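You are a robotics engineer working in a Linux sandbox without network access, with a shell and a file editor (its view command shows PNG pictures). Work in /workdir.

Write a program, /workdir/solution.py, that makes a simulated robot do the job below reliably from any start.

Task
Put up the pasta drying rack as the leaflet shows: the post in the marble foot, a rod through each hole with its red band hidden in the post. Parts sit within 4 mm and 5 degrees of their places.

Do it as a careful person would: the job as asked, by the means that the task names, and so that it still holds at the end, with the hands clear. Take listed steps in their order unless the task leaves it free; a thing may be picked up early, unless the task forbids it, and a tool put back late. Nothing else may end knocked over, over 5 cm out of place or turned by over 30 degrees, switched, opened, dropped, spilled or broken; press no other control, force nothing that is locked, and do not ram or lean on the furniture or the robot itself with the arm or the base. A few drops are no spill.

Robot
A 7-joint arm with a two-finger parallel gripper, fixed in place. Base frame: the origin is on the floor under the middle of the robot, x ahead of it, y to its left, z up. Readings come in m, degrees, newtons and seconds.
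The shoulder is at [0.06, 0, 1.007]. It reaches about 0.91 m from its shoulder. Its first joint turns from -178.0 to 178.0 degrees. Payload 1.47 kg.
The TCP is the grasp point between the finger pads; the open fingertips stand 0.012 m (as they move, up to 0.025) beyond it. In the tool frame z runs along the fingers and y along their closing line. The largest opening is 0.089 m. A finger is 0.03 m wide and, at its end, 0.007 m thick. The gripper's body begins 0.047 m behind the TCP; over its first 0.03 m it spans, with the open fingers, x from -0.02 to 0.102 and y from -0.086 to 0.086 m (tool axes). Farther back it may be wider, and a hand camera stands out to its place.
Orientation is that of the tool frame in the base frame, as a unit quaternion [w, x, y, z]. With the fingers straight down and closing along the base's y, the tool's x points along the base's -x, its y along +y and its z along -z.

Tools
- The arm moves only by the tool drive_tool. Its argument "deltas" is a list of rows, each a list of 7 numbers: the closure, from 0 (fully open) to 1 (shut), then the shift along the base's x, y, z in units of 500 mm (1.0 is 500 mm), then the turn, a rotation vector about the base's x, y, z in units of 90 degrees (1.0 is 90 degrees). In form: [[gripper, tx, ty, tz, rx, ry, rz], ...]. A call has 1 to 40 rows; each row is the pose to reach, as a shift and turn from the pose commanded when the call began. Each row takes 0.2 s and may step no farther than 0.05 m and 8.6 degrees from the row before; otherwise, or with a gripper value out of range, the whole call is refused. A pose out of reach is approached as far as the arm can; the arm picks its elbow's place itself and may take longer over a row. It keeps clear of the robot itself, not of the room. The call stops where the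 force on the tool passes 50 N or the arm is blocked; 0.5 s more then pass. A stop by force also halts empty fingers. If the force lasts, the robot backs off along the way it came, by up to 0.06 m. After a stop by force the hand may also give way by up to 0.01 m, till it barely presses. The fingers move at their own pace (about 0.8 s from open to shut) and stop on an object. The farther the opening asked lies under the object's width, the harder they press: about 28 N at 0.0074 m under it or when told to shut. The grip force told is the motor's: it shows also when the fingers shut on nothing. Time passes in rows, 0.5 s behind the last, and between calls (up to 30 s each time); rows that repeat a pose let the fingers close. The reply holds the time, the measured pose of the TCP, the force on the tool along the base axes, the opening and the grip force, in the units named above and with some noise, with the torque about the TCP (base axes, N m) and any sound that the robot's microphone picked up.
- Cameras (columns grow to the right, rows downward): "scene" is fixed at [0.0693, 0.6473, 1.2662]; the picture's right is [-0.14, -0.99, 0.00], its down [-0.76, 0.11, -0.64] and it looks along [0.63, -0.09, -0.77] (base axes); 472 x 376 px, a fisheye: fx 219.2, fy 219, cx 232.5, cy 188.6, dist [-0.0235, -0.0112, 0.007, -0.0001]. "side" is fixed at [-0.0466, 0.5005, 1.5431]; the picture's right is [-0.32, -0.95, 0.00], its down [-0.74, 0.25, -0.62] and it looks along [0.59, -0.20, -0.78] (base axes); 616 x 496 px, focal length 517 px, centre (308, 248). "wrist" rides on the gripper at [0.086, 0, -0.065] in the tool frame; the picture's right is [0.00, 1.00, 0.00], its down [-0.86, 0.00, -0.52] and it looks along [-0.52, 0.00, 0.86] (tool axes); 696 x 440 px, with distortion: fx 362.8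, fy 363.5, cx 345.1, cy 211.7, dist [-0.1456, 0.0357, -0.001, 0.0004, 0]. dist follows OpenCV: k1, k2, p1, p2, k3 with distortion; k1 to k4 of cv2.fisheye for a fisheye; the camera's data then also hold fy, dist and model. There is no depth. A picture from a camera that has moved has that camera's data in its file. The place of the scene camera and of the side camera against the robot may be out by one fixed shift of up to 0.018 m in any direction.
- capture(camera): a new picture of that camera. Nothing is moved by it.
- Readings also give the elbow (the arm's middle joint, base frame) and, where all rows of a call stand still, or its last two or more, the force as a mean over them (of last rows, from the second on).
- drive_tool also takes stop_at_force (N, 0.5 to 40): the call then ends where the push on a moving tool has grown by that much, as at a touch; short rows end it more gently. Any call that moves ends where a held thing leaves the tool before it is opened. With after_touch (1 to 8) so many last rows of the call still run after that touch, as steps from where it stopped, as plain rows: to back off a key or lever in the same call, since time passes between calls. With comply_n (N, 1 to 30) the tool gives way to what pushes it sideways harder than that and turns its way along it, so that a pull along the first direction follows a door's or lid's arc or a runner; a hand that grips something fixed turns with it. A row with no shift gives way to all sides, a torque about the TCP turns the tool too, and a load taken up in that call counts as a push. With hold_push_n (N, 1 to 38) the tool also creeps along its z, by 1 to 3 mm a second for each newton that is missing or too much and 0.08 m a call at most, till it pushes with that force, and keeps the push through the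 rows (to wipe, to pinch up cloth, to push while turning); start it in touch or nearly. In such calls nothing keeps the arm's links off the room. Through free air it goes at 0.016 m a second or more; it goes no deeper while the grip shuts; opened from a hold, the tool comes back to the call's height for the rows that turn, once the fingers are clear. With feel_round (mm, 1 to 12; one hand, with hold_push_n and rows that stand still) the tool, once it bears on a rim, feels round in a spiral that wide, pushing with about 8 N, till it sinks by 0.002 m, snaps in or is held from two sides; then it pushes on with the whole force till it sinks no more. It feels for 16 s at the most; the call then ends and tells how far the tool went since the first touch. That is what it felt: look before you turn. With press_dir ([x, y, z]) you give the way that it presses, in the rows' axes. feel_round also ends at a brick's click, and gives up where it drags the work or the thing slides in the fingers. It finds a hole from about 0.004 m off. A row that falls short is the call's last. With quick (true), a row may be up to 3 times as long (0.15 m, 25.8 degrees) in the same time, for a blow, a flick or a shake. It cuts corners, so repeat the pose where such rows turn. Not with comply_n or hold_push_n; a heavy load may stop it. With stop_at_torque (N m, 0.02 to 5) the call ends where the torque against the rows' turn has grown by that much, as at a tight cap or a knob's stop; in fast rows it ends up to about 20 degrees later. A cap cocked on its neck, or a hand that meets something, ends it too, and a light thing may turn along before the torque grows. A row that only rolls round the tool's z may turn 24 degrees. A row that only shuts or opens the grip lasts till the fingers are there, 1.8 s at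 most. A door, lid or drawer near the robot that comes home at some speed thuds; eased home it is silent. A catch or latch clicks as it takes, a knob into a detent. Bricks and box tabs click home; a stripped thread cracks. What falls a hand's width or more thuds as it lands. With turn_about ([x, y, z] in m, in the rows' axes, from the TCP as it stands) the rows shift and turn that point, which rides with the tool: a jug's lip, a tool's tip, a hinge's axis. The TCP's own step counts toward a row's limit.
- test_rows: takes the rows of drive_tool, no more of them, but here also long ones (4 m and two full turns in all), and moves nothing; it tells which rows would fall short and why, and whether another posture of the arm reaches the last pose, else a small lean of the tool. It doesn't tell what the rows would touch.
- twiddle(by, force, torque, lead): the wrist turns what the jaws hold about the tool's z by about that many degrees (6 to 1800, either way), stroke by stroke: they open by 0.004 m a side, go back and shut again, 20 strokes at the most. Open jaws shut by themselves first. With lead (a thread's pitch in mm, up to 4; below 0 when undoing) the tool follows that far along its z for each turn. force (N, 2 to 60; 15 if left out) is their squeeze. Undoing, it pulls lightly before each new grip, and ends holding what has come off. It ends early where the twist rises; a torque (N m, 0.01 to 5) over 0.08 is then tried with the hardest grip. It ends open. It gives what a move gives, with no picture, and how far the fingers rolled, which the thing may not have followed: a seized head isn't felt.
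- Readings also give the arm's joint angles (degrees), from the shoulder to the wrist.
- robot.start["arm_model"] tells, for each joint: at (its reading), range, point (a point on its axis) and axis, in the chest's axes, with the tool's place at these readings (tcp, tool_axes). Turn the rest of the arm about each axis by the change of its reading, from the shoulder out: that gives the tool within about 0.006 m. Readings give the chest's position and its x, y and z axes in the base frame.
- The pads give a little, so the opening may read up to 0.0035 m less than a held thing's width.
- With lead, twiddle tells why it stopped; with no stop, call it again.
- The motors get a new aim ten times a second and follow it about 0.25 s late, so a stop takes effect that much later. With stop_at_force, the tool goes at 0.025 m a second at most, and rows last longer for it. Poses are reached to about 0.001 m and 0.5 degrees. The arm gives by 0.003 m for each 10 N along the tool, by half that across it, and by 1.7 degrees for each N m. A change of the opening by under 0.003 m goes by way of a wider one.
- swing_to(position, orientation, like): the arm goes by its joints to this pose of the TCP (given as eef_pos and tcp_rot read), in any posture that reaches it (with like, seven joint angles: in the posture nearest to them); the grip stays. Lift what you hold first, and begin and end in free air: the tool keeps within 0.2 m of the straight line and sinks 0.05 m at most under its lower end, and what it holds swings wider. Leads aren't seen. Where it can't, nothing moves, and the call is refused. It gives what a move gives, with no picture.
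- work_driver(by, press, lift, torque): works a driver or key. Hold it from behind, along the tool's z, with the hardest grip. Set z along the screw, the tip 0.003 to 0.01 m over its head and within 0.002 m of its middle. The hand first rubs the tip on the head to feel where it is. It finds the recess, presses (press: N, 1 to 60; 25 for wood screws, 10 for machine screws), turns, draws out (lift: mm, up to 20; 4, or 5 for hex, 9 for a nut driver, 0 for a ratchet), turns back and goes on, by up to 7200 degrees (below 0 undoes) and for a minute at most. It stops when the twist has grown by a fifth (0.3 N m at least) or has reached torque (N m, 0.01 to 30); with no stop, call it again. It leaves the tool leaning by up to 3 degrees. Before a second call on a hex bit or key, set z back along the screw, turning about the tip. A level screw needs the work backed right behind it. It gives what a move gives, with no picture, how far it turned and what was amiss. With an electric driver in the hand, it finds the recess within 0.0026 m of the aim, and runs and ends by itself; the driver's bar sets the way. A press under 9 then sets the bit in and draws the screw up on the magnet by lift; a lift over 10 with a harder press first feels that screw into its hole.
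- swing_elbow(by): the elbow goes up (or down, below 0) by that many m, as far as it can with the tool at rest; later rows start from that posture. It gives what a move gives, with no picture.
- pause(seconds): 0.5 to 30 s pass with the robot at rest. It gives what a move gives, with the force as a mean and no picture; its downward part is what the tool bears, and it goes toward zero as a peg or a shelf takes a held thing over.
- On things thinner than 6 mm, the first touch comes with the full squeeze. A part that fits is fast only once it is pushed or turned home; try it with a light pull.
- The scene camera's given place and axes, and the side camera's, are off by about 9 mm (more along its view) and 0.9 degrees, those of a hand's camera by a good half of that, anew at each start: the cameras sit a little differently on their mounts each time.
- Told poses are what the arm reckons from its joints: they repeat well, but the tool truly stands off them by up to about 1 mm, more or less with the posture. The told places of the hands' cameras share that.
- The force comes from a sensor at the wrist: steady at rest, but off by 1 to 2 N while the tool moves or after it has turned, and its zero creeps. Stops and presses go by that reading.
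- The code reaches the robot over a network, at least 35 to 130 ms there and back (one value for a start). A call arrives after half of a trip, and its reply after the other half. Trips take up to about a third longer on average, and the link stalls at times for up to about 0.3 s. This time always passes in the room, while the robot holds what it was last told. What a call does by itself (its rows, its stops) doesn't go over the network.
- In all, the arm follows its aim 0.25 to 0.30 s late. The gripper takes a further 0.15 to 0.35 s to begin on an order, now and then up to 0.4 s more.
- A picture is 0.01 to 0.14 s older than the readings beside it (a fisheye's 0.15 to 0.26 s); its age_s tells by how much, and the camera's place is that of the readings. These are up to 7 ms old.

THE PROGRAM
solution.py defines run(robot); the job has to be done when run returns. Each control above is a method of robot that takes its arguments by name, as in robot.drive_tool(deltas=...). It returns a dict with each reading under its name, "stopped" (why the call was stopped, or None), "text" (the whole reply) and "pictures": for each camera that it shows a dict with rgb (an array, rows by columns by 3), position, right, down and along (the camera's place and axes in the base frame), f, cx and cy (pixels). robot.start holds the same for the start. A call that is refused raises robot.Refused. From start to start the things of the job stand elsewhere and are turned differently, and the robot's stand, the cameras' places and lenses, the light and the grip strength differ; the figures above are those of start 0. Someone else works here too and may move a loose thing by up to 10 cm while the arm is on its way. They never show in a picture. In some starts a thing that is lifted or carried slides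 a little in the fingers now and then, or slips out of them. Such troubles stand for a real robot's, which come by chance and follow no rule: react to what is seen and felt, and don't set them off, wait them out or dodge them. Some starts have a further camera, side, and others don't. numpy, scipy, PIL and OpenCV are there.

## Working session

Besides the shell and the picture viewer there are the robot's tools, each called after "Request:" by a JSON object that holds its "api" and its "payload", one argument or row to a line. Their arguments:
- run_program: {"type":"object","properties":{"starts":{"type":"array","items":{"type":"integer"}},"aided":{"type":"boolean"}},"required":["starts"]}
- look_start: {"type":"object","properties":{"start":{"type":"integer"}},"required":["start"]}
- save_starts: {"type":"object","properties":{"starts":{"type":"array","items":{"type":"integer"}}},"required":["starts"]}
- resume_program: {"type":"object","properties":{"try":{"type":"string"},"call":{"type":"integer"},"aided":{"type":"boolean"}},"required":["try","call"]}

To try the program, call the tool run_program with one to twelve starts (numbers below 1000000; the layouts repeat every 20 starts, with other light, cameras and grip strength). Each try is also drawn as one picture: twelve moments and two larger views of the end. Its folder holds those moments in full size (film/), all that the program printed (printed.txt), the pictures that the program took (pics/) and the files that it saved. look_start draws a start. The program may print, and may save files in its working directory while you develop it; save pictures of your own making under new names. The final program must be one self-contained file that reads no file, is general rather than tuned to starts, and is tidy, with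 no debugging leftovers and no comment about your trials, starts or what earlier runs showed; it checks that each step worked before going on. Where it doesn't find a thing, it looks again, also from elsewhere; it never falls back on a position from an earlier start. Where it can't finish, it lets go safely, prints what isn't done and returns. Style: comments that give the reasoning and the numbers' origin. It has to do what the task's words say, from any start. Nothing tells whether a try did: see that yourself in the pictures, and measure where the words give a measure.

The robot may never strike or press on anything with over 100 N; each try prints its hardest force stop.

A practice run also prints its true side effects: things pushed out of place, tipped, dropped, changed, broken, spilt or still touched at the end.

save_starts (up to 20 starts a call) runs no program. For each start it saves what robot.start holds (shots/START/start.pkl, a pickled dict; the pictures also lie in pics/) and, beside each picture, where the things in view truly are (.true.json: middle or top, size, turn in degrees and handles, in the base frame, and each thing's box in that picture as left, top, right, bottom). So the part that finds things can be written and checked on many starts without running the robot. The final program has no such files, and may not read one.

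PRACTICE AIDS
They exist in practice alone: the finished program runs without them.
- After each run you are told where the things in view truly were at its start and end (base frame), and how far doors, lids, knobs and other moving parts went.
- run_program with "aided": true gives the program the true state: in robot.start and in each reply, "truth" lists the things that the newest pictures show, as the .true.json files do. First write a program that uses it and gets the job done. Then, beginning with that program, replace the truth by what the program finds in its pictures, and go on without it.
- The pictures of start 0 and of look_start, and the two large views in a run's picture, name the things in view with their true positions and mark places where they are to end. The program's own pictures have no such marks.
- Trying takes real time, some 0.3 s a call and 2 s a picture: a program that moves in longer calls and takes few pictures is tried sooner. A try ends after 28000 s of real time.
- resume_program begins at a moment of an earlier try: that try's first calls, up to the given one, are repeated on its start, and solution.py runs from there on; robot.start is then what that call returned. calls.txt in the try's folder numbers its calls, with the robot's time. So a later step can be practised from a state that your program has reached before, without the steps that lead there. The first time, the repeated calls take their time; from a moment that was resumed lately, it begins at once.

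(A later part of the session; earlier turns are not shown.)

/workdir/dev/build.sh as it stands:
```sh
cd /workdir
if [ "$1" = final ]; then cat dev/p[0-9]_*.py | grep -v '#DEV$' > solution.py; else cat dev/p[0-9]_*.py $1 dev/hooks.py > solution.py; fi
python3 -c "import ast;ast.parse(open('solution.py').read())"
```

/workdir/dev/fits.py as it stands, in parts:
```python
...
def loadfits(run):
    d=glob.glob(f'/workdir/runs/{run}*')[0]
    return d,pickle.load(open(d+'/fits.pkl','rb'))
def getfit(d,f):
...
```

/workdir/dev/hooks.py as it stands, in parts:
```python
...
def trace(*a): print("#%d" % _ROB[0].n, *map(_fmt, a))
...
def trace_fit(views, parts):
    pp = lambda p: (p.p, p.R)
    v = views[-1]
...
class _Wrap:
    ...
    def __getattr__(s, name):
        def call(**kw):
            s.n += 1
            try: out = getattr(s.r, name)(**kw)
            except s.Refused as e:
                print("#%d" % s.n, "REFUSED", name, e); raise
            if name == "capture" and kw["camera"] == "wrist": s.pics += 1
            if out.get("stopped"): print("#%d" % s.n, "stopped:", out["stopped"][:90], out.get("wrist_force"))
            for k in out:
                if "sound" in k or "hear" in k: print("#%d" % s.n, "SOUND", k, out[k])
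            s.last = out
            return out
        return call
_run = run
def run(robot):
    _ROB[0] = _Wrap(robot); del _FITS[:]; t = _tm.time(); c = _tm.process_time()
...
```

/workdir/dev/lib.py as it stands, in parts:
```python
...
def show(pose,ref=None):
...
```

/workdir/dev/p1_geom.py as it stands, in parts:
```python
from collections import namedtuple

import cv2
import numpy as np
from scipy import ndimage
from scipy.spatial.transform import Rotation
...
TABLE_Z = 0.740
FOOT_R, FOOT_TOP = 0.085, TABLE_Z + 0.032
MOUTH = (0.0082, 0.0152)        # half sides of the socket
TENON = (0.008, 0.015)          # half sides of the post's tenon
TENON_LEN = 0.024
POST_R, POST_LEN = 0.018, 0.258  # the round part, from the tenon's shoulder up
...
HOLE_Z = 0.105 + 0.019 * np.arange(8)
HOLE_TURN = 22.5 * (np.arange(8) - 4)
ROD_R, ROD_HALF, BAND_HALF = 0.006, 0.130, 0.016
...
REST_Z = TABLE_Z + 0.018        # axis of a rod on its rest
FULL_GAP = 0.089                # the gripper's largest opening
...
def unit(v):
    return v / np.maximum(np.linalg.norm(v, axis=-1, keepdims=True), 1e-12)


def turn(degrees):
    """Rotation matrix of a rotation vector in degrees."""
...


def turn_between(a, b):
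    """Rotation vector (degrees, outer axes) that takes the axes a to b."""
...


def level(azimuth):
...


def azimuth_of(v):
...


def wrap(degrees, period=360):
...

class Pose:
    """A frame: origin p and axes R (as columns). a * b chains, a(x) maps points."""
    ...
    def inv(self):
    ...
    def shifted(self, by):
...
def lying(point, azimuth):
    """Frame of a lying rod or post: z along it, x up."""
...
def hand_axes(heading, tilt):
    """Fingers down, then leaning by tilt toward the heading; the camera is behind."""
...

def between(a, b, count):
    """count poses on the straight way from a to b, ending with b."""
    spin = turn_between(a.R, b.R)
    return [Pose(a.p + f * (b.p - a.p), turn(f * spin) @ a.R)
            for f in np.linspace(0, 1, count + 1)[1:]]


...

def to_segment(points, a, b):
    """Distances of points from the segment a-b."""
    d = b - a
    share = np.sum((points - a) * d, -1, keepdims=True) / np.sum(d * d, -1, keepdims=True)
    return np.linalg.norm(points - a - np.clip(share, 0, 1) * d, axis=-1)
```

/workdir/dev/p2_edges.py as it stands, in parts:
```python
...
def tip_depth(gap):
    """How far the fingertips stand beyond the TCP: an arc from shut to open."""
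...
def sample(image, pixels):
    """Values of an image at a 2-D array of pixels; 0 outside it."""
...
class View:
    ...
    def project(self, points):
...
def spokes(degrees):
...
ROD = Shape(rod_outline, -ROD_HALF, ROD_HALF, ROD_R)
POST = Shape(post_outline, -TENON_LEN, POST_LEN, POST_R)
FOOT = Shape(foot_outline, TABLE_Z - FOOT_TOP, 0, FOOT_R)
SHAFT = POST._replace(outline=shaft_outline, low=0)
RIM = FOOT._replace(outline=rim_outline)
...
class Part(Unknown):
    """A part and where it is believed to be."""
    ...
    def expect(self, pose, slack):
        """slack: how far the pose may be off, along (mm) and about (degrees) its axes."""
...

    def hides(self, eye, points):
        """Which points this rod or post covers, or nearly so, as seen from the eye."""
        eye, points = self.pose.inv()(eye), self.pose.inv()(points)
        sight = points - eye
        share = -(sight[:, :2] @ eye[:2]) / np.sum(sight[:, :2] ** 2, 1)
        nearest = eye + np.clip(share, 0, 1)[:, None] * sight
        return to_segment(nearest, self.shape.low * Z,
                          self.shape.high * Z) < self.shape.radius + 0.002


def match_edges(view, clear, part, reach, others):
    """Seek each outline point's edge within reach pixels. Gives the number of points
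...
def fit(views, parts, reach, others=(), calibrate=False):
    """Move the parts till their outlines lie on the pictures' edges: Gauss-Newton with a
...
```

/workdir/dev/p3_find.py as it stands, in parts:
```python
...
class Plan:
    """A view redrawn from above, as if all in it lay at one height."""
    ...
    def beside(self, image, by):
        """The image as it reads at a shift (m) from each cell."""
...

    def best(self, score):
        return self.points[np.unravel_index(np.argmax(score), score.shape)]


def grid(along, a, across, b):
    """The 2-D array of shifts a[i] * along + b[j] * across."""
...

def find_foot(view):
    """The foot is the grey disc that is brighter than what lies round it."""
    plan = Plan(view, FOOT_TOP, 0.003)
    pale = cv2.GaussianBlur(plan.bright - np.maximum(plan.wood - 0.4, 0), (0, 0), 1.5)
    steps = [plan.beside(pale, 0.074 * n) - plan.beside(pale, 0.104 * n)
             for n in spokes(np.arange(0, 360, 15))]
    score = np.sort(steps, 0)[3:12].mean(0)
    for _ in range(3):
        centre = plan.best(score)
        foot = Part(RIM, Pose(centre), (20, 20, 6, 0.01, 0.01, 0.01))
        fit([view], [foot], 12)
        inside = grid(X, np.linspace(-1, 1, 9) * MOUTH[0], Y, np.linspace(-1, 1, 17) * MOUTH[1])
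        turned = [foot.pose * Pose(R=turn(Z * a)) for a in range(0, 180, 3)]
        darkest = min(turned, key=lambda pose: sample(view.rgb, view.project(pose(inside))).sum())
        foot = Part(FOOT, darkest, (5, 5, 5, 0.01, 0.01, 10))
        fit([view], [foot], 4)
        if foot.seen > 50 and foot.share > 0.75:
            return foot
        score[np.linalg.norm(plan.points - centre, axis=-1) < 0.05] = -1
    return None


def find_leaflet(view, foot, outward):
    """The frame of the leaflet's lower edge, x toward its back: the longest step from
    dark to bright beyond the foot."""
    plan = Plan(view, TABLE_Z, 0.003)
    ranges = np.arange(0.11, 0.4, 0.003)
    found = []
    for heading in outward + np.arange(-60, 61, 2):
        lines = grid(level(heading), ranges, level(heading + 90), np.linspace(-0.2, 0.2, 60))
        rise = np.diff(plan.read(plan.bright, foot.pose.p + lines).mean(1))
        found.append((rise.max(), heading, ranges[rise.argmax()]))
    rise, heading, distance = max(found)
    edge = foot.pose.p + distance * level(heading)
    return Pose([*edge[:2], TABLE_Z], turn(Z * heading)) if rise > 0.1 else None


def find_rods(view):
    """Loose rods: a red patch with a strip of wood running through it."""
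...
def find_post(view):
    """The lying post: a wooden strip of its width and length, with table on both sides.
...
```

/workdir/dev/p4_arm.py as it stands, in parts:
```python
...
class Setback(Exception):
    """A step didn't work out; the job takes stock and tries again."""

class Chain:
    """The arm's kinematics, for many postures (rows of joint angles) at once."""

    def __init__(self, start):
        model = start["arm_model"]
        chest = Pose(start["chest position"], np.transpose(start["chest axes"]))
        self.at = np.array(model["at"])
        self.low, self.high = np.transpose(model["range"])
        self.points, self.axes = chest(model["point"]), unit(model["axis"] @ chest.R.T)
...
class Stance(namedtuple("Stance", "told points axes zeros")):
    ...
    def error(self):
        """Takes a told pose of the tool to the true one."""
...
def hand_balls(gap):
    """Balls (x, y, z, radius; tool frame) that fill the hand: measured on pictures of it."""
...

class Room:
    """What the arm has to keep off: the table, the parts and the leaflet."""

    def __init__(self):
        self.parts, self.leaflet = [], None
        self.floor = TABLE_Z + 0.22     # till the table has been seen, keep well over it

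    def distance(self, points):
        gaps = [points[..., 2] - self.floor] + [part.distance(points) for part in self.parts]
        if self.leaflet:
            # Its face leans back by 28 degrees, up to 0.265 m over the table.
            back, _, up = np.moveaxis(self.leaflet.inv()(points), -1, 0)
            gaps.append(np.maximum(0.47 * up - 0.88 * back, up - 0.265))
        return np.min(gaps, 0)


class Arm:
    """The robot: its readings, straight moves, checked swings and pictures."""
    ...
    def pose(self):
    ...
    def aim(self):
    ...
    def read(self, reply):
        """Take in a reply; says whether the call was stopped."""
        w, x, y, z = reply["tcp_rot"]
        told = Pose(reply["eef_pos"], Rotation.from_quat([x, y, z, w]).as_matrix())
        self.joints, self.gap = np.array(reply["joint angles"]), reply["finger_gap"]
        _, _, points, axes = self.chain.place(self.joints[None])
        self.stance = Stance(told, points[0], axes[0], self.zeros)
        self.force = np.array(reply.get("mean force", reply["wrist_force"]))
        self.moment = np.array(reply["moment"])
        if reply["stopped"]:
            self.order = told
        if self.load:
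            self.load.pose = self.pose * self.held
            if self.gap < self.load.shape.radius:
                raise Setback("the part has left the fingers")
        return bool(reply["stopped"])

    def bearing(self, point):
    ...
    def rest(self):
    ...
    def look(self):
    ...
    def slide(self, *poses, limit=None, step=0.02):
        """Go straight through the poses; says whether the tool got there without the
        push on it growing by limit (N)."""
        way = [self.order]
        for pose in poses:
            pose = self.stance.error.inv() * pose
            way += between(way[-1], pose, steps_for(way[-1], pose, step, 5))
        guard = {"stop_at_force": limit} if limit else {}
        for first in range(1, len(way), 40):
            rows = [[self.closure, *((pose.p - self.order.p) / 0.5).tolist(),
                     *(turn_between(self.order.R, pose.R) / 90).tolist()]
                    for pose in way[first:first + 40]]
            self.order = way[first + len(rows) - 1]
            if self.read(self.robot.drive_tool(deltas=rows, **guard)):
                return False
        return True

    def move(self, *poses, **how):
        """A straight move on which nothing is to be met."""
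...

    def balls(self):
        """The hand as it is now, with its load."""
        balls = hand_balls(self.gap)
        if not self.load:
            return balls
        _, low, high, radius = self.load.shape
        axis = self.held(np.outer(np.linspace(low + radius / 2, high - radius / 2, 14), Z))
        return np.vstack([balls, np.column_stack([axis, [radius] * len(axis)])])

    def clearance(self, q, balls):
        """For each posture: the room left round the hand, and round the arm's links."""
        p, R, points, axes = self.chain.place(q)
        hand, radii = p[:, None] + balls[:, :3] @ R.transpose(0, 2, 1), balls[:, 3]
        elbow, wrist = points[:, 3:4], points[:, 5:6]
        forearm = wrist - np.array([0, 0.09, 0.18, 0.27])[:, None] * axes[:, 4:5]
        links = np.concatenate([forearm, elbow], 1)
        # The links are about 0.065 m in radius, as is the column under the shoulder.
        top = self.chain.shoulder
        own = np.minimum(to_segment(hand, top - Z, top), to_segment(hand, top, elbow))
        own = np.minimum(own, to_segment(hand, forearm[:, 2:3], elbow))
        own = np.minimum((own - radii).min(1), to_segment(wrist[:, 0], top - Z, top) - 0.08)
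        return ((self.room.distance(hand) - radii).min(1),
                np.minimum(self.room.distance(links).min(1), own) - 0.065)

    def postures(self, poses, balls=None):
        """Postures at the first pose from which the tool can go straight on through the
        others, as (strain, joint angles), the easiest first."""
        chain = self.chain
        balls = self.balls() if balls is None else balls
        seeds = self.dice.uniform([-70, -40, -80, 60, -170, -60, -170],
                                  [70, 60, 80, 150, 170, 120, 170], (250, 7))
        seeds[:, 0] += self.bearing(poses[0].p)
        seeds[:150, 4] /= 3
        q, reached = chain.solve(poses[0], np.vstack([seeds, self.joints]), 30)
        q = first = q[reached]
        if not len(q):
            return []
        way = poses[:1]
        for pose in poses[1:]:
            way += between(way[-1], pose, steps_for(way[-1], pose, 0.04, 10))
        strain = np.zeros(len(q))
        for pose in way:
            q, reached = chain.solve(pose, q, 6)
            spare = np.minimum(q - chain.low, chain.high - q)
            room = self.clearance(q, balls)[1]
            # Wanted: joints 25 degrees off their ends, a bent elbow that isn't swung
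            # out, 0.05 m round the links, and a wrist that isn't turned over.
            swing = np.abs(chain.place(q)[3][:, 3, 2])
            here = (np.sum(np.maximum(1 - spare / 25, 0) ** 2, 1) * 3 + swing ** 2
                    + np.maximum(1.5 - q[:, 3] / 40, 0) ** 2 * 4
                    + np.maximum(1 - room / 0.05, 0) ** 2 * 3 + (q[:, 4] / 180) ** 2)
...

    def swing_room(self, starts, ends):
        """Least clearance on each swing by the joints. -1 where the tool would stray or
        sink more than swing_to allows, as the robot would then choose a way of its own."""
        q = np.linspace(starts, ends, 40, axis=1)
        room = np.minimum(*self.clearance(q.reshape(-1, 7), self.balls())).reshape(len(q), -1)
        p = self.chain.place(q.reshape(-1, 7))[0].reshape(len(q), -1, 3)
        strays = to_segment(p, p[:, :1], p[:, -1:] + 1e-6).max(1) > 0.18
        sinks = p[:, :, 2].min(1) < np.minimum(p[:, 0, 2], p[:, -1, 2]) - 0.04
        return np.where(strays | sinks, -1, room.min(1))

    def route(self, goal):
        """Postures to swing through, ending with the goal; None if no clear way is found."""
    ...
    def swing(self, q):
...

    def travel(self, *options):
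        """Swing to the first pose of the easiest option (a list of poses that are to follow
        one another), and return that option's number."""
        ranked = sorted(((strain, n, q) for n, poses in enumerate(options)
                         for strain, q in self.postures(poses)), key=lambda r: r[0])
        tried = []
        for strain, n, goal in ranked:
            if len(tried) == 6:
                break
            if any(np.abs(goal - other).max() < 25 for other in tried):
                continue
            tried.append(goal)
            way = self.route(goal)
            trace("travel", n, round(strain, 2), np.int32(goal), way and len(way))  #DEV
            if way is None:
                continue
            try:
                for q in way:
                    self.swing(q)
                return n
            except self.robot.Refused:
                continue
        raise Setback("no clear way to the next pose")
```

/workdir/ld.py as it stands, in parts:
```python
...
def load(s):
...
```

View /workdir/pics/m.png

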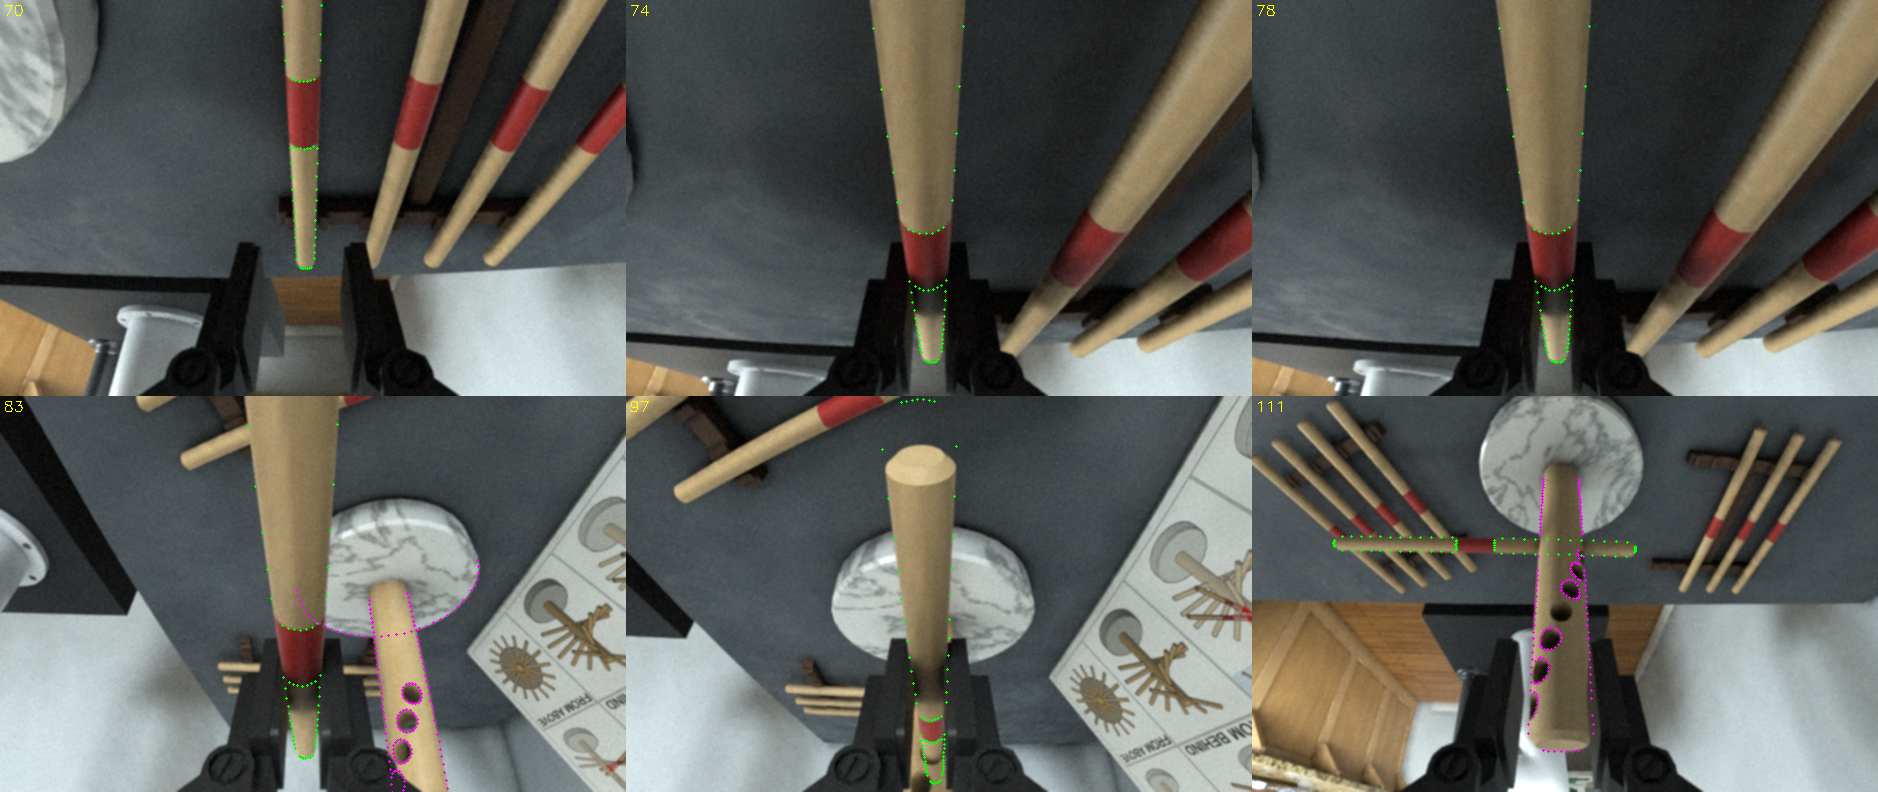

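```bash
cd /workdir
python3 - <<'E'
s=open('dev/p2_edges.py').read()
s+='''def nearness(views, clear, part, others):
    """A rough mark for a guess: points with an edge near count for it, others against."""
    matches = [match_edges(view, mask, part, 8, others) for view, mask in zip(views, clear)]
    return sum(np.sum(1 / (1 + (miss / 4) ** 2)) - 0.4 * seen for seen, miss, _, _ in matches)


def refit(views, part, guesses, slack, others=()):
    """Fit a part from its believed pose and from the likeliest guesses; keep the best.
    The believed pose has a head start, so that what a view can't tell stays as it was."""
    others = [other for other in others if other is not part]
    clear = [view.clear() for view in views]
    rivals = sorted((Part(part.shape, pose, slack) for pose in guesses),
                    key=lambda rival: -nearness(views, clear, rival, others))[:6]
    fit(views, [part.expect(part.pose, slack), *rivals], 10, others)
    best = max(part, *rivals, key=lambda p: 2 * p.agree - p.seen + 5 * (p is part))
    part.pose, part.seen, part.agree = best.pose, best.seen, best.agree
    trace_fit(views, [part])  #DEV


'''
open('dev/p2_edges.py','w').write(s)

s=open('dev/p3_find.py').read()
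s=s.replace('''    def best(self, score):''','''    def hides(self, eye, points):
        """Which points at the plan's height have wood in front of them."""
        return self.read(ndimage.maximum_filter(self.wood, 3), points[None])[0] > 0.55

    def best(self, score):''')
a=s.index('def find_foot(view):'); b=s.index('def find_leaflet')
s=s[:a]+'''def find_foot(view):
    """The foot is the grey disc that is brighter than what lies round it. Its shape is
    FOOT where the empty socket shows, else RIM."""
    plan = Plan(view, FOOT_TOP, 0.003)
    grey = np.float32(plan.wood < 0.45)
    # Where wood is in the way, a wider blur fills in from round about.
    light, weight = (cv2.GaussianBlur(c, (0, 0), 1.5) + 0.05 * cv2.GaussianBlur(c, (0, 0), 5)
                     for c in (grey * plan.bright, grey))
    pale = light / (weight + 1e-3)
    steps = [plan.beside(pale, 0.074 * n) - plan.beside(pale, 0.104 * n)
             for n in spokes(np.arange(0, 360, 15))]
    score = np.sort(steps, 0)[3:12].mean(0)
    for _ in range(3):
        centre = plan.best(score)
        rim = Part(RIM, Pose(centre), (20, 20, 6, 0.01, 0.01, 0.01))
        fit([view], [rim], 12, [plan])
        if rim.share > 0.7 and abs(rim.pose.p[2] - FOOT_TOP) < 0.025:
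            return find_socket(view, rim) or rim
        score[np.linalg.norm(plan.points - centre, axis=-1) < 0.05] = -1
    return None


def find_socket(view, rim):
    """The foot, turned so that its socket covers the darkest patch in its middle."""
    inside = grid(X, np.linspace(-1, 1, 9) * MOUTH[0], Y, np.linspace(-1, 1, 17) * MOUTH[1])
    turned = [rim.pose * Pose(R=turn(Z * a)) for a in range(0, 180, 3)]
    darkest = min(turned, key=lambda pose: sample(view.rgb, view.project(pose(inside))).sum())
    foot = Part(FOOT, darkest, (5, 5, 5, 0.01, 0.01, 10))
    fit([view], [foot], 4)
    return foot if foot.seen > 50 and foot.share > 0.8 else None


'''+s[b:]
open('dev/p3_find.py','w').write(s)

s=open('dev/p1_geom.py').read()
a=s.index('def between('); b=s.index('def to_segment')
s=s[:a]+'''def way_through(poses, length, angle):
    """The straight way through the poses, in steps of at most that length and angle."""
    way = list(poses[:1])
    for a, b in zip(poses, poses[1:]):
        shift, spin = b.p - a.p, turn_between(a.R, b.R)
        count = int(max(np.linalg.norm(shift) / length, np.linalg.norm(spin) / angle)) + 1
        way += [Pose(a.p + f * shift, turn(f * spin) @ a.R)
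                for f in np.linspace(0, 1, count + 1)[1:]]
    return way


'''+s[b:]
open('dev/p1_geom.py','w').write(s)

s=open('dev/p4_arm.py').read()
a=s.index('        way = [self.order]'); b=s.index('        guard = {')
s=s[:a]+'''        way = way_through([self.order, *(self.stance.error.inv() * p for p in poses)], step, 5)
'''+s[b:]
a=s.index('        way = poses[:1]'); b=s.index('        strain = np.zeros')
s=s[:a]+s[b:]
s=s.replace("        for pose in way:\n            q, reached","        for pose in way_through(poses, 0.04, 10):\n            q, reached")
s=s.replace('''                raise Setback("the part has left''','''                self.load = None
                raise Setback("the part has left''')
a=s.index('    def balls(self):'); b=s.index('    def clearance(')
s=s[:a]+'''    def balls(self):
        """The hand as it is now, with its load."""
        return laden_balls(self.load.shape, self.held) if self.load else hand_balls(self.gap)

'''+s[b:]
s=s.replace('''class Room:''','''def laden_balls(shape, held):
    """The same, with a rod or the post in the fingers."""
    _, low, high, radius = shape
    axis = held(np.outer(np.linspace(low + radius / 2, high - radius / 2, 14), Z))
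    return np.vstack([hand_balls(2 * radius), np.column_stack([axis, [radius] * len(axis)])])


def hand_room(poses, gap, parts):
    """How near the hand comes to any of the parts on its way through the poses."""
    balls = hand_balls(gap)
    centres = np.array([pose(balls[:, :3]) for pose in way_through(poses, 0.005, 2)])
    return min(((part.distance(centres) - balls[:, 3]).min() for part in parts), default=1)


class Room:''')
a=s.index('    def travel(self')
s=s[:a]+'''    def travel(self, options):
        """options: for each name, a cost and the poses that are to follow one another.
        Swing to the first pose of the best and return its name; None if there is no way."""
        ranked = sorted(((cost + strain, name, q) for name, (cost, poses) in options.items()
                         for strain, q in self.postures(poses, self.balls())), key=lambda r: r[0])
        tried = []
        for strain, name, goal in ranked:
            if len(tried) == 8:
                break
            if any(np.abs(goal - other).max() < 25 for other in tried):
                continue
            tried.append(goal)
            way = self.route(goal)
            trace("travel", name, round(strain, 2), np.int32(goal), way and len(way))  #DEV
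            if way is None:
                continue
            try:
                for q in way:
                    self.swing(q)
                return name
            except self.robot.Refused:
                continue
        return None


'''
s=s.replace("def postures(self, poses, balls=None):","def postures(self, poses, balls):").replace("        balls = self.balls() if balls is None else balls\n","")
s=s.replace('''    def swing_room(''','''    def strain(self, ways, balls):
        """The strain of the easiest of these ways; infinite if none can be gone."""
        return min((strain for poses in ways for strain, _ in self.postures(poses, balls)),
                   default=np.inf)

    def swing_room(''')
open('dev/p4_arm.py','w').write(s)

s=open('dev/hooks.py').read()
s=s.replace('''            s.last = out
''','''            s.last = out
            if name != "capture": open("texts.txt", "a").write("#%d %s %s\\n%s\\n" % (s.n, name, {k: v for k, v in kw.items() if k != "deltas"}, out.get("text")))
''').replace('''out["stopped"][:90]''','''out["stopped"].replace("the force on the tool changed by as much as was asked", "limit").split("; the commanded")[0][:150]''')
open('dev/hooks.py','w').write(s)
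E
cat > dev/p5_job.py <<'E'
# ---------------------------------------------------------------- taking stock
DROOP = 2.0     # degrees that a rod hangs in its hole, by the play, when it sticks out


class Bench:
    """What is known of the things on the table, and the looking that finds it out."""

    def __init__(self, robot):
        self.room = Room()
        self.arm = Arm(robot, self.room)
        self.foot = self.post = None
        self.loose = []         # rods that lie about
        self.placed = {}        # rods in the post, by hole
        self.calibrated = False

    @property
    def standing(self):
        return self.post is not None and self.post.shape is SHAFT

    @property
    def rack(self):
        return [self.post, *self.placed.values()] if self.standing else []

    def update_room(self):
        parts = [self.foot, self.post, *self.loose, *self.placed.values()]
        self.room.parts = [part for part in parts if part and part is not self.arm.load]

    def hole(self, k, side=0):
        """The pose of a rod that is home in hole k; side (0 or 180) turns it round."""
        return self.post.pose * lying(HOLE_Z[k] * Z, HOLE_TURN[k] + side)

    def offset(self, k):
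        """How far the rod in hole k is from home, along the hole."""
        return self.hole(k).inv()(self.placed[k].pose.p)[2]

    def look_at(self, target, distance, tilt, headings=(-25, 25)):
        """A view that has the target over the fingers, or beside their load. headings
        count from the target's bearing; straight along it the last joint is at its end.
        More tilt brings the hand nearer to the robot, where the reach calls for it."""
        arm = self.arm
        sight = turn(Y * -24) @ turn(X * (25 if arm.load else 0)) @ Z
        options = {}
        for heading, more in product(headings, (0, 15, 30)):
            R = hand_axes(arm.bearing(target) + heading, tilt + more)
            vantage = Pose(target - R @ (distance * sight + arm.mount.pose.p), R)
            options[heading, more] = (more / 30 + abs(wrap(heading)) / 300, [vantage])
        if not arm.travel(options):
            raise OutOfReach("no clear way to a place to look from")
        return arm.look()

    def scan(self, spots):
        """Views from high above of those spots that the arm can look at."""
        for spot in spots:
            with suppress(OutOfReach):
                yield self.look_at(spot, 0.55, -8)

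    def locate_foot(self):
        """Look for the foot where it was, then all round the robot's front."""
        under = self.arm.chain.shoulder * [1, 1, 0] + FOOT_TOP * Z
        spots = [under + reach * level(bearing)
                 for reach in (0.45, 0.6) for bearing in (15, -30, 60, -75, 105)]
        for view in self.scan([self.foot.pose.p, *spots] if self.foot else spots):
            foot = find_foot(view)
            if foot and (foot.shape is FOOT or self.standing):
                if self.calibrated:
                    level_foot(foot)
                    fit([view], [foot], 6, self.rack)
                return foot
        raise Setback("the marble foot is not to be seen")

    def follow_rack(self, foot):
        """The rack has gone where its foot is; its holes and rods tell how it is turned."""
        for part in self.rack:
            part.pose = part.pose.shifted(foot.pose.p - self.foot.pose.p)
        self.foot = foot
        self.update_room()
        views = self.view_rack((-45,), (45,))
        clear = [view.clear() for view in views]

        def turned(angle):
            about = Pose(foot.pose.p, turn(Z * angle)) * Pose(-foot.pose.p)
            return [Part(part.shape, about * part.pose) for part in self.rack]

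        best = max(map(turned, range(-60, 61, 2)),
                   key=lambda rack: sum(nearness(views, clear, part, rack) for part in rack))
        for part, found in zip(self.rack, best):
            part.pose = found.pose
        self.measure_rack(views, range(len(HOLE_Z)))

    def view_rack(self, *headings):
        """One slanting view of the rack for each choice of headings."""
        return [self.look_at(self.post.pose(0.15 * Z), 0.32, 20, choice) for choice in headings]

    def measure_rack(self, views, holes):
        """Fit the standing post, and see if and where a rod sits in each of these holes."""
        post = self.post
        fit(views, [post.expect(post.pose, (1, 1, 1, 0.2, 0.2, 1))], 10, self.rack)
        trace("post", post.prior.inv() * post.pose, post.pose.p * 1000, post.seen, post.share)  #DEV
        if post.share < 0.6:
            raise Setback("the post doesn't stand where it should")
        for k in holes:
            home = self.hole(k)
            rod = self.placed.pop(k, None) or Part(ROD, home)
            guesses = [home * Pose(R=turn(Y * -DROOP * np.clip(e / 0.03, -1, 1))) * Pose(e * Z)
                       for e in np.arange(-0.14, 0.141, 0.005)]
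            refit(views, rod, guesses, (2, 1, 5, 0.3, 2, 0.01), self.rack)
            trace("   sits", k, home.inv()(rod.pose.p) * 1000, np.degrees(rod.pose.R[2, 2]), rod.seen, rod.share)  #DEV
            if rod.seen > 30 and rod.share > 0.65:
                # Its axis has to pass through the hole's middle.
                rod.pose = rod.pose * Pose(rod.pose.inv()(home.p) * [1, 1, 0])
                self.placed[k] = rod
        trace_fit(views, self.rack)  #DEV
        self.update_room()

    def find_loose(self):
        """Look round the foot till all that isn't yet built in is found; gives the views."""
        centre, outward = self.foot.pose.p, self.arm.bearing(self.foot.pose.p)
        spots = [(0, 0), (-0.08, -0.28), (-0.08, 0.28), (-0.2, 0), (0.05, -0.4), (0.05, 0.4),
                 (-0.25, -0.4), (-0.25, 0.4)]
        post, rods, views = self.post if self.standing else None, [], []
        for view in self.scan(centre + turn(Z * outward) @ [*spot, 0] for spot in spots):
            views.append(view)
            self.room.leaflet = self.room.leaflet or find_leaflet(view, self.foot, outward)
            post = post or find_post(view)
            for rod in find_rods(view):
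                # Rods lie 0.045 m apart on their rests; half of that tells them apart.
                if all(np.linalg.norm(rod.pose.p - known.pose.p) > 0.022 for known in rods):
                    rods.append(rod)
            if post and len(rods) + len(self.placed) >= len(HOLE_Z):
                break
        self.post, self.loose, self.room.floor = post, rods, TABLE_Z
        self.update_room()
        trace("survey", self.foot.pose, self.room.leaflet, len(self.loose), self.post and self.post.pose(0.117 * Z))  #DEV
        return views

    def calibrate(self, views):
        """The camera sits some 5 mm off its told place and the joints 0.2 degrees off
        their readings, but the holes leave under a millimetre. Both errors follow from
        asking that the foot and the rods lie at one place, seen from all sides."""
        level_foot(self.foot)
        for rod in self.loose:
            rod.expect(lying([*rod.pose.p[:2], REST_Z], azimuth_of(rod.pose.R[:, 2])),
                       (0.3, 20, 20, 5, 0.05, 0.01))
        parts = [self.foot, *self.loose]
        for count in range(1, len(views) + 1):
            fit(views[:count], parts, 10, calibrate=True)
        way_round = np.sign(self.arm.joints[6])     # so that the last joint unwinds
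        for heading, tilt, distance in ((30, 15, 0.3), (90, 28, 0.28), (170, -22, 0.32),
                                        (-95, 28, 0.28), (-40, -20, 0.22)):
            with suppress(OutOfReach):
                views.append(self.look_at(self.foot.pose.p, distance, tilt, [way_round * heading]))
                fit(views, parts, 14, calibrate=True)
        trace("mount", self.arm.mount.prior.inv() * self.arm.mount.pose, np.degrees(self.arm.zeros.off).round(2), self.foot.pose, [round(p.share, 2) for p in parts])  #DEV
        if self.foot.share < 0.88:
            raise Setback("the views of the foot don't agree")
        self.calibrated = True

    def take_stock(self):
        foot = self.locate_foot()
        if foot.shape is RIM:
            self.follow_rack(foot)
        else:
            self.foot = foot
            if self.standing:       # the socket is empty after all
                self.post, self.placed = None, {}
        self.update_room()
        if not self.arm.load:
            views = self.find_loose()
            if not self.calibrated:
                self.calibrate(views)


def level_foot(foot):
    """Expect the foot flat on the table."""
    foot.expect(Pose([*foot.pose.p[:2], FOOT_TOP], foot.pose.R), (20, 20, 0.3, 0.01, 0.01, 5))


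E
cat > dev/p6_work.py <<'E'
# ---------------------------------------------------------------- the job
HOVER = 0.06 * Z                # from a grasp up to where the arm may swing
POST_GAP, ROD_GAP = 0.050, 0.024    # openings that leave 6 to 7 mm on each side
AT_MOUTH = ROD_HALF + POST_R    # what a rod has still to go when its tip is at the hole


def grasp(part, along, tilt, end=1):
    """Tool pose that holds a lying part at this point of its axis. The camera is toward
    the part's -z (with end -1, its +z) and the fingers lean away from it by tilt. The
    fingertips' lowest corner is 0.012 m under the axis, or 0.0015 m over the table."""
    point, ahead = part.pose(end * along * Z), end * part.pose.R[:, 2]
    lean = np.radians(tilt) + np.arcsin(ahead[2])
    R = hand_axes(azimuth_of(ahead), np.degrees(lean))
    below = min(0.012, point[2] - TABLE_Z - 0.0015) - 0.015 * abs(np.sin(lean))
    return Pose(point + (below / np.cos(lean) - tip_depth(2 * part.shape.radius)) * R[:, 2], R)


class Job(Bench):
    def __init__(self, robot):
        super().__init__(robot)
        self.way_out = []       # poses by which the hand gets back to free air
        self.origin = None      # where the part in the fingers lay

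    # ------------------------------------------------------------ holding
    def take(self, part, gap=0):
        """Shut the fingers on the part. The pads give by up to 0.0035 m."""
        arm = self.arm
        arm.grip(gap)
        if not -0.004 < arm.gap - 2 * part.shape.radius < 0.002:
            raise Setback("the fingers missed the part")
        arm.load, arm.held = part, arm.pose.inv() * part.pose
        self.update_room()

    def pick_up(self, part, hold):
        arm = self.arm
        self.way_out, self.origin = [hold.shifted(HOVER)], part.pose
        arm.move(hold.shifted(0.6 * HOVER), hold, limit=6, step=0.005)
        self.take(part)
        arm.move(hold.shifted(HOVER), step=0.008)
        self.way_out = []

    def release(self):
        gap = ROD_GAP if self.arm.load.shape is ROD else POST_GAP + 0.02
        self.arm.load = None
        self.arm.grip(gap)
        self.update_room()

    def withdraw(self):
        if self.way_out:
            self.arm.slide(*self.way_out, limit=12, step=0.005)
        self.way_out = []

    def check_load(self, view):
        """See how the part sits in the fingers: it may have slid along or swung round."""
        arm, part = self.arm, self.arm.load
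        pads = Pose(0.015 * Z)
        slides = np.arange(-0.03, 0.031, 0.003) if part.shape is ROD else [0]
        guesses = [arm.pose * pads * Pose(R=turn(Y * angle)) * pads.inv() * arm.held * Pose(by * Z)
                   for angle in range(-15, 16, 3) for by in slides]
        refit([view], part, guesses, (2, 1, 3, 1, 3, 0.2))
        trace("held", arm.held.inv() * arm.pose.inv() * part.pose, part.seen, part.share, arm.gap)  #DEV
        if part.share < 0.55:
            raise Setback("the part in the fingers isn't seen clearly")
        arm.held = arm.pose.inv() * part.pose

    # ------------------------------------------------------------ the post
    def tenon_pose(self, held, side, lean, inset, depth):
        """Tool pose with the post leaning, so that one corner of its tenon is lowest. That
        corner is inset from the socket's own in both directions, and depth under the rim."""
        toward = np.array([np.sign(held.R[2, 0]), 1, 0])
        corner = toward * [*TENON, 0]
        R = turn(np.cross(Z, toward) * lean)
        post = Pose(corner - inset * toward - depth * Z - R @ (corner - TENON_LEN * Z), R)
        return self.foot.pose * Pose(R=turn(Z * side)) * post * held.inv()

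    def post_ways(self, held):
        """The tenon fits either way round."""
        stages = (7, 0.004, -0.04), (7, 0.004, 0), (0, 0, TENON_LEN)
        return {side: [self.tenon_pose(held, side, *stage) for stage in stages]
                for side in (0, 180)}

    def lift_post(self):
        """Take the post near its centre of mass, 0.12 m over the shoulder. The more the
        fingers lean toward the tenon, the less the hand has to turn up to stand it."""
        arm = self.arm
        if not self.post:
            raise Setback("the post is not to be seen")
        middle = self.post.pose(0.11 * Z)
        heading = azimuth_of(self.post.pose.R[:, 2]) - arm.bearing(middle)
        view = self.look_at(middle, 0.3, 0, [heading, heading - 90, heading + 90])
        self.post = post = find_post(view)
        if not post:
            raise Setback("the post is no longer where it lay")
        self.update_room()
        post.pose = post.pose.shifted((TABLE_Z + POST_R - post.pose(0.12 * Z)[2]) * Z)
        fit([view], [post.expect(post.pose, (0.5, 3, 3, 2, 0.2, 3))], 6)
        trace("post", post.pose(0.117 * Z), post.share)  #DEV
        others = [part for part in self.room.parts if part is not post]
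        options = {}
        for along, tilt in product((0.115, 0.09, 0.15), (-35, -25, -15, -5, 5)):
            hold = grasp(post, along, tilt)
            way, held = [hold.shifted(HOVER), hold], hold.inv() * post.pose
            if hand_room(way, POST_GAP, others) > 0:
                cost = arm.strain(self.post_ways(held).values(), laden_balls(POST, held))
                options[along, tilt] = (cost + 30 * abs(along - 0.115), way)
        choice = arm.travel(options)
        if not choice:
            raise Setback("the post lies where the hand can't take it")
        fit([arm.look()], [post.expect(post.pose, (0.5, 2, 2, 1, 0.2, 0.3))], 12)
        trace("post", post.prior.inv() * post.pose, post.seen, post.share)  #DEV
        if post.share < 0.7:
            raise Setback("the post is no longer where it lay")
        self.pick_up(post, grasp(post, *choice))

    def plant_post(self):
        """Neither tenon nor socket is bevelled. So the tenon goes in corner first, which
        forgives 4 mm, is pushed into the socket's corner, and only then stood upright."""
        arm = self.arm
        side = arm.travel({side: (0, way) for side, way in self.post_ways(arm.held).items()})
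        if side is None:
            raise Setback("no clear way to the socket")
        self.check_load(arm.look())
        tool = partial(self.tenon_pose, arm.held, side)

        def depth(lean, inset):
            return (tool(lean, inset, 0).p - arm.pose.p)[2]

        self.way_out = [tool(3, 0, -0.05)]
        arm.slide(tool(7, 0.004, -0.025), limit=4, step=0.004)
        if arm.slide(tool(7, 0.004, 0.015), limit=3, step=0.0015):
            raise Setback("the foot isn't under the post")
        touch = depth(7, 0.004)
        arm.slide(tool(7, -0.002, touch), limit=10, step=0.001)
        arm.slide(tool(7, -0.002, touch + 0.003), limit=6, step=0.001)
        arm.slide(tool(3, -0.0015, touch + 0.003), tool(0, -0.001, touch + 0.003), limit=10)
        for inset in (0, 0.001, -0.001):
            arm.slide(tool(0, inset, depth(0, inset)), limit=10)
            arm.slide(tool(0, inset, touch + TENON_LEN + 0.005), limit=8, step=0.0015)
            trace("touch", touch, "sunk", depth(0, inset), arm.force)  #DEV
            # At the first touch the corner was in by up to 4 mm already.
            if depth(0, inset) - touch > TENON_LEN - 0.007:
                break
        else:
            raise Setback("the tenon didn't go into the socket")
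        self.post = Part(SHAFT, self.foot.pose * Pose(R=turn(Z * side)))
        self.foot.shape = RIM
        self.way_out = [arm.aim * Pose(-0.07 * Z)]
        self.release()
        self.withdraw()
        self.measure_rack(self.view_rack((-25, 25), (-90, 90)), [])
        if abs(self.post.pose.p[2] - FOOT_TOP) > 0.003:
            raise Setback("the post isn't down on the foot")

    # ------------------------------------------------------------ the rods
    def rod_pose(self, held, k, side, to_go, up=0, right=0):
        return self.hole(k, side) * Pose([up, right, -to_go]) * held.inv()

    def stroke_end(self, held, k, side):
        """What the rod has still to go when the hand has come within 6 mm of the post."""
        return next(to_go for to_go in np.arange(0, 1, 0.005) if hand_room(
            [self.rod_pose(held, k, side, to_go)], ROD_GAP, [self.post]) > 0.006)

    def rod_ways(self, held, k):
        """From either side: a pose to look from, the tip before the hole, the stroke's end.
        The first is up and to the right, where no lower rod is, by as much as brings the
        post out from behind the fingers."""
        sight = np.linalg.norm(held(AT_MOUTH * Z) - self.arm.mount.pose.p)
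        return {side: [self.rod_pose(held, k, side, AT_MOUTH + 0.015, 0.22 * sight, 0.4 * sight),
                       self.rod_pose(held, k, side, AT_MOUTH + 0.012),
                       self.rod_pose(held, k, side, self.stroke_end(held, k, side))]
                for side in (0, 180)}

    def grip_cost(self, k, along, tilt):
        """How ill a grip suits hole k: the strain, and 1 more if it takes a second stroke."""
        rod = Part(ROD, lying(REST_Z * Z, 0))
        held = grasp(rod, along, tilt).inv() * rod.pose
        return (self.arm.strain(self.rod_ways(held, k).values(), laden_balls(ROD, held))
                + (self.stroke_end(held, k, 0) > 0))

    def lift_rod(self, k):
        """The rod nearest to the foot goes first, before the rack grows over it. Held
        0.05 m behind its middle, with the hand leaning back by 20 degrees, it goes home
        in one stroke; where the arm has no room for that, it is held farther forward.
        Both grips miss the rest's bars, 0.08 m from the middle."""
        arm = self.arm
        costs = {grip: self.grip_cost(k, *grip) for grip in ((-0.05, 20), (0.03, 20))}
        trace("costs", costs)  #DEV
        for rod in sorted(self.loose, key=lambda rod: rod.distance(self.foot.pose.p)):
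            others = [part for part in self.room.parts if part is not rod]
            options = {}
            for grip, end in product(costs, (1, -1)):
                hold = grasp(rod, *grip, end)
                way = [hold.shifted(HOVER), hold]
                if hand_room(way, ROD_GAP, others) > 0 and hand_room(way, ROD_GAP, self.rack) > 0.012:
                    options[(*grip, end)] = (costs[grip], way)
            choice = arm.travel(options)
            if choice:
                break
        else:
            raise Setback("no rod lies where the hand can take it")
        fit([arm.look()], [rod.expect(rod.pose, (0.5, 4, 4, 2, 0.1, 0.01))], 12, others)
        trace("rod", rod.prior.inv() * rod.pose, rod.seen, rod.share)  #DEV
        if rod.share < 0.75:
            raise Setback("the rod is no longer where it lay")
        hold = grasp(rod, *choice)
        if choice[2] < 0:
            rod.pose = rod.pose * Pose(R=turn(X * 180))     # z is to point at the tip
        self.loose.remove(rod)
        self.pick_up(rod, hold)

    def push_rod(self, k, side, to_go):
        """Slide the held rod along its hole; says whether it got there. 7 N at the top
        hole would tip the foot, so it stops at 4 N and gives way to the side's push."""
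        arm = self.arm
        aside = np.zeros(2)
        for _ in range(5):
            if arm.slide(self.rod_pose(arm.held, k, side, to_go, *aside), limit=4, step=0.004):
                return True
            home = self.hole(k, side)
            push = (arm.force @ home.R)[:2]
            aside += 0.0007 * push / max(np.linalg.norm(push), 1)
            trace("binds", home.inv() * arm.load.pose, arm.force @ home.R, arm.moment @ home.R)  #DEV
            here = -home.inv()(arm.load.pose.p)[2]
            arm.slide(self.rod_pose(arm.held, k, side, here, *aside))
        return False

    def leave_rod(self, k):
        """Let go of the rod in hole k and take the hand up and away from the post."""
        arm = self.arm
        self.placed[k] = arm.load
        away = unit((arm.aim.p - self.post.pose.p) * [1, 1, 0])
        self.way_out = [arm.aim.shifted(0.02 * Z + 0.005 * away),
                        arm.aim.shifted(HOVER + 0.04 * away)]
        self.release()
        self.withdraw()

    def thread_rod(self, k):
        """Rod and post are measured in one picture, so most errors of the arm cancel."""
        arm, post = self.arm, self.post
        side = arm.travel({side: (0, way) for side, way in self.rod_ways(arm.held, k).items()})
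        if side is None:
            raise Setback("no clear way to the hole")
        view = arm.look()
        self.check_load(view)
        fit([view], [post.expect(post.pose, (1, 1, 0.5, 0.2, 0.2, 0.5))], 10, [arm.load, *self.rack])
        trace("post", post.prior.inv() * post.pose, post.seen, post.share)  #DEV
        trace_fit([view], [post, arm.load])  #DEV
        if post.share < 0.6:
            raise Setback("the post doesn't stand where it should")
        lookout, before, _ = self.rod_ways(arm.held, k)[side]
        self.way_out = [lookout]
        arm.move(before, step=0.012)
        self.way_out = [before, lookout]
        if not (arm.slide(self.rod_pose(arm.held, k, side, AT_MOUTH - 0.008), limit=3, step=0.002)
                and self.push_rod(k, side, self.stroke_end(arm.held, k, side))):
            trace("stuck", self.hole(k, side).inv() * arm.load.pose)  #DEV
            raise Setback("the rod didn't go through its hole")
        trace("in", self.hole(k, side).inv() * arm.load.pose, arm.force @ self.hole(k, side).R)  #DEV
        self.leave_rod(k)

    def shift_rod(self, k):
        """Take the rod in hole k again and bring it home. One that sticks out hangs wedged,
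        so it is first lifted level. A light grip, 3 mm under its width, lets it settle."""
        arm, rod = self.arm, self.placed[k]
        others = [part for part in self.rack if part is not rod]
        options, poses = {}, {}
        for side, along in product((0, 180), (-0.055, -0.08, -0.105)):
            flip = 180 * (rod.pose.R[:, 2] @ self.hole(k, side).R[:, 2] < 0)
            poses[side] = rod.pose * Pose(R=turn(X * flip))
            hold = grasp(Part(ROD, poses[side]), along, 20)
            way = [hold.shifted(HOVER), hold, self.rod_pose(hold.inv() * poses[side], k, side, 0)]
            room = hand_room(way, ROD_GAP, others)
            if room > 0.002:
                options[side, along] = (0.002 / room, way)
        choice = arm.travel(options)
        if not choice:
            raise Setback("the hand can't get at a rod that isn't home")
        side, (above, hold, _) = choice[0], options[choice][1]
        rod.pose, self.way_out = poses[side], [above]
        arm.move(hold, limit=4, step=0.004)
        self.take(rod, 2 * ROD_R - 0.003)
        here = -self.hole(k, side).inv()(rod.pose.p)[2]
        arm.slide(self.rod_pose(arm.held, k, side, here), step=0.002)
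        trace("level", self.hole(k, side).inv() * arm.load.pose, arm.force @ self.hole(k, side).R)  #DEV
        self.push_rod(k, side, 0)
        trace("in", self.hole(k, side).inv() * arm.load.pose, arm.force @ self.hole(k, side).R)  #DEV
        self.leave_rod(k)

    def centre_rod(self, k):
        """Look at the rod from the side and shift it till it is home. The band is 4 mm
        shorter than the post is thick, so it hides within 2 mm; 1.2 mm is asked here."""
        for shifts in range(4):
            across = azimuth_of(self.hole(k).R[:, 1]) - self.arm.bearing(self.post.pose.p)
            self.measure_rack(self.view_rack([across + a for a in (-20, 20, 160, 200)]), [k])
            if k not in self.placed:
                raise Setback("the rod isn't in its hole")
            if abs(self.offset(k)) < (0.0012 if shifts < 2 else 0.002):
                return
            self.shift_rod(k)
        raise Setback("a rod doesn't stay in the middle")

    # ------------------------------------------------------------ the whole
    def recover(self):
        """After a setback: open fingers that hold nothing, and get back to free air."""
        arm = self.arm
        with suppress(Setback):
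            arm.rest()
        if not arm.load and arm.closure > 1 - (arm.gap - 0.002) / FULL_GAP:
            arm.grip(max(arm.gap + 0.012, ROD_GAP))
        self.withdraw()

    def work(self):
        """Do what is left to do, in the leaflet's order: the post, then the rods from the
        lowest up."""
        arm = self.arm
        self.take_stock()
        if not self.standing:
            if not arm.load:
                self.lift_post()
            self.plant_post()
        for k in range(len(HOLE_Z)):
            if k not in self.placed:
                if not arm.load:
                    self.lift_rod(k)
                self.thread_rod(k)
                self.centre_rod(k)
            elif abs(self.offset(k)) > 0.002 and not arm.load:
                self.centre_rod(k)
        self.measure_rack(self.view_rack((-45,), (45,)), range(len(HOLE_Z)))
        if self.undone():
            raise Setback("the last look found a fault")

    def undone(self):
        faults = [] if self.standing else ["the post isn't in the foot"]
        for k in range(len(HOLE_Z)):
            if k not in self.placed:
                faults.append(f"hole {k + 1} has no rod")
            elif abs(self.offset(k)) > 0.002:
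                faults.append(f"rod {k + 1} is {1000 * abs(self.offset(k)):.0f} mm off its middle")
        return faults


def run(robot):
    job = Job(robot)
    for _ in range(4):
        try:
            job.recover()
            job.work()
            print("The rack is up.")
            return
        except Setback as setback:
            print(f"Setback: {setback}.")
    job.recover()
    print("Not done: " + "; ".join(job.undone()) + ".")
E
python3 - <<'E'
s=open('/workdir/dev/p1_geom.py').read()
s=s.replace("from collections import namedtuple\n","from collections import namedtuple\nfrom contextlib import suppress\nfrom functools import partial\nfrom itertools import product\n")
open('/workdir/dev/p1_geom.py','w').write(s)
s=open('/workdir/dev/p4_arm.py').read()
s=s.replace('''class Chain:''','''class OutOfReach(Setback):
    """The arm found no way to a pose, and hasn't met anything."""


class Chain:''')
s=s.replace("""        ranked = sorted(((cost + strain, name, q) for name, (cost, poses) in options.items()
                         for strain, q in self.postures(poses, self.balls())), key=lambda r: r[0])
""","""        ranked = sorted(((cost + strain, name, q)
                         for name, (cost, poses) in options.items() if cost < np.inf
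                         for strain, q in self.postures(poses, self.balls())), key=lambda r: r[0])
""")
open('/workdir/dev/p4_arm.py','w').write(s)
s=open('/workdir/dev/p6_work.py').read()
s=s.replace("(0.5, 4, 4, 2, 0.1, 0.01))], 12, others)","(0.5, 4, 4, 2, 0.1, 0.01))], 12, self.rack)")
open('/workdir/dev/p6_work.py','w').write(s)
E
sh dev/build.sh; python3 -m pyflakes solution.py 2>&1 | head; cat > dev/t11.py <<'E'
from fits import *
import time
for run in ('006_start2','006_start16','006_start0'):
    d,F=loadfits(run); seen=set()
    for f in F[::-1]:
        for i,x in enumerate(f['views']):
            if x[0] in seen or x[0]>14: continue
            seen.add(x[0]); V,P=getfit(d,dict(f,views=[x])); t=time.time()
            ft=find_foot(V[0]); print(run,x[0],ft and (ft.shape.outline.__name__,show(ft.pose),int(ft.seen),round(float(ft.share),2)),round(time.time()-t,1))
E
python3 dev/t11.py
```

```text
python3.13: No module named pyflakes
006_start2 13 ('rim_outline', array([514.58,  10.06, 770.95,  -0.  ,  -0.  ,   0.  ]), 31, 1.0) 0.1
006_start2 14 ('rim_outline', array([515.78,  10.37, 771.06,  -0.  ,   0.  ,   0.  ]), 31, 1.0) 0.1
006_start2 12 None 0.1
006_start2 11 None 0.1
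006_start2 10 None 0.1
006_start2 9 None 0.1
006_start2 2 ('foot_outline', array([516.37,   9.4 , 770.3 ,   0.  ,   0.  ,   0.23]), 84, 1.0) 0.1
006_start2 3 ('foot_outline', array([516.7 ,  10.19, 769.9 ,  -0.  ,   0.  ,   0.19]), 80, 1.0) 0.1
006_start2 4 ('foot_outline', array([516.48,   9.64, 770.96,  -0.  ,   0.  ,   0.11]), 84, 1.0) 0.1
006_start2 5 ('foot_outline', array([515.82,   9.64, 771.5 ,   0.  ,   0.  ,  -0.6 ]), 83, 1.0) 0.1
006_start2 6 ('foot_outline', array([515.93,   9.42, 771.71,   0.  ,  -0.  ,   0.17]), 106, 1.0) 0.1
006_start2 7 ('foot_outline', array([515.93,   9.22, 771.76,  -0.  ,   0.  ,   0.17]), 83, 1.0) 0.1
006_start2 8 ('foot_outline', array([515.8 ,   9.41, 771.56,   0.  ,   0.  ,  -0.04]), 106, 1.0) 0.1
006_start2 1 ('foot_outline', array([520.13,  16.24, 763.81,  -0.  ,   0.  ,   0.73]), 89, 1.0) 0.1
006_start16 14 ('rim_outline', array([465.65, -40.33, 771.83,  -0.  ,  -0.  ,  -0.  ]), 30, 1.0) 0.1
006_start16 13 None 0.1
006_start16 12 None 0.1
006_start16 11 None 0.1
006_start16 10 None 0.1
006_start16 2 ('foot_outline', array([466.09, -40.23, 770.64,   0.  ,   0.  ,   0.69]), 85, 1.0) 0.1
006_start16 3 None 0.1
006_start16 4 ('foot_outline', array([466.71, -41.22, 769.67,   0.  ,   0.  ,   0.35]), 81, 1.0) 0.1
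006_start16 5 ('foot_outline', array([466.18, -40.19, 771.13,  -0.  ,   0.  ,   0.18]), 85, 1.0) 0.1
006_start16 6 ('foot_outline', array([465.74, -40.28, 771.55,  -0.  ,   0.  ,   0.59]), 83, 1.0) 0.1
006_start16 7 ('foot_outline', array([465.66, -39.85, 771.47,   0.  ,   0.  ,   0.02]), 106, 1.0) 0.1
006_start16 8 ('foot_outline', array([465.49, -38.62, 770.81,   0.  ,   0.  ,  -0.5 ]), 83, 1.0) 0.1
006_start16 9 ('foot_outline', array([465.68, -39.82, 771.44,  -0.  ,   0.  ,   0.09]), 106, 1.0) 0.1
006_start16 1 ('foot_outline', array([468.08, -46.85, 774.18,   0.  ,   0.  ,   0.28]), 84, 1.0) 0.1
006_start0 1 ('foot_outline', array([536.68, 409.07, 763.48,  -0.  ,   0.  ,  45.09]), 81, 1.0) 0.1
```

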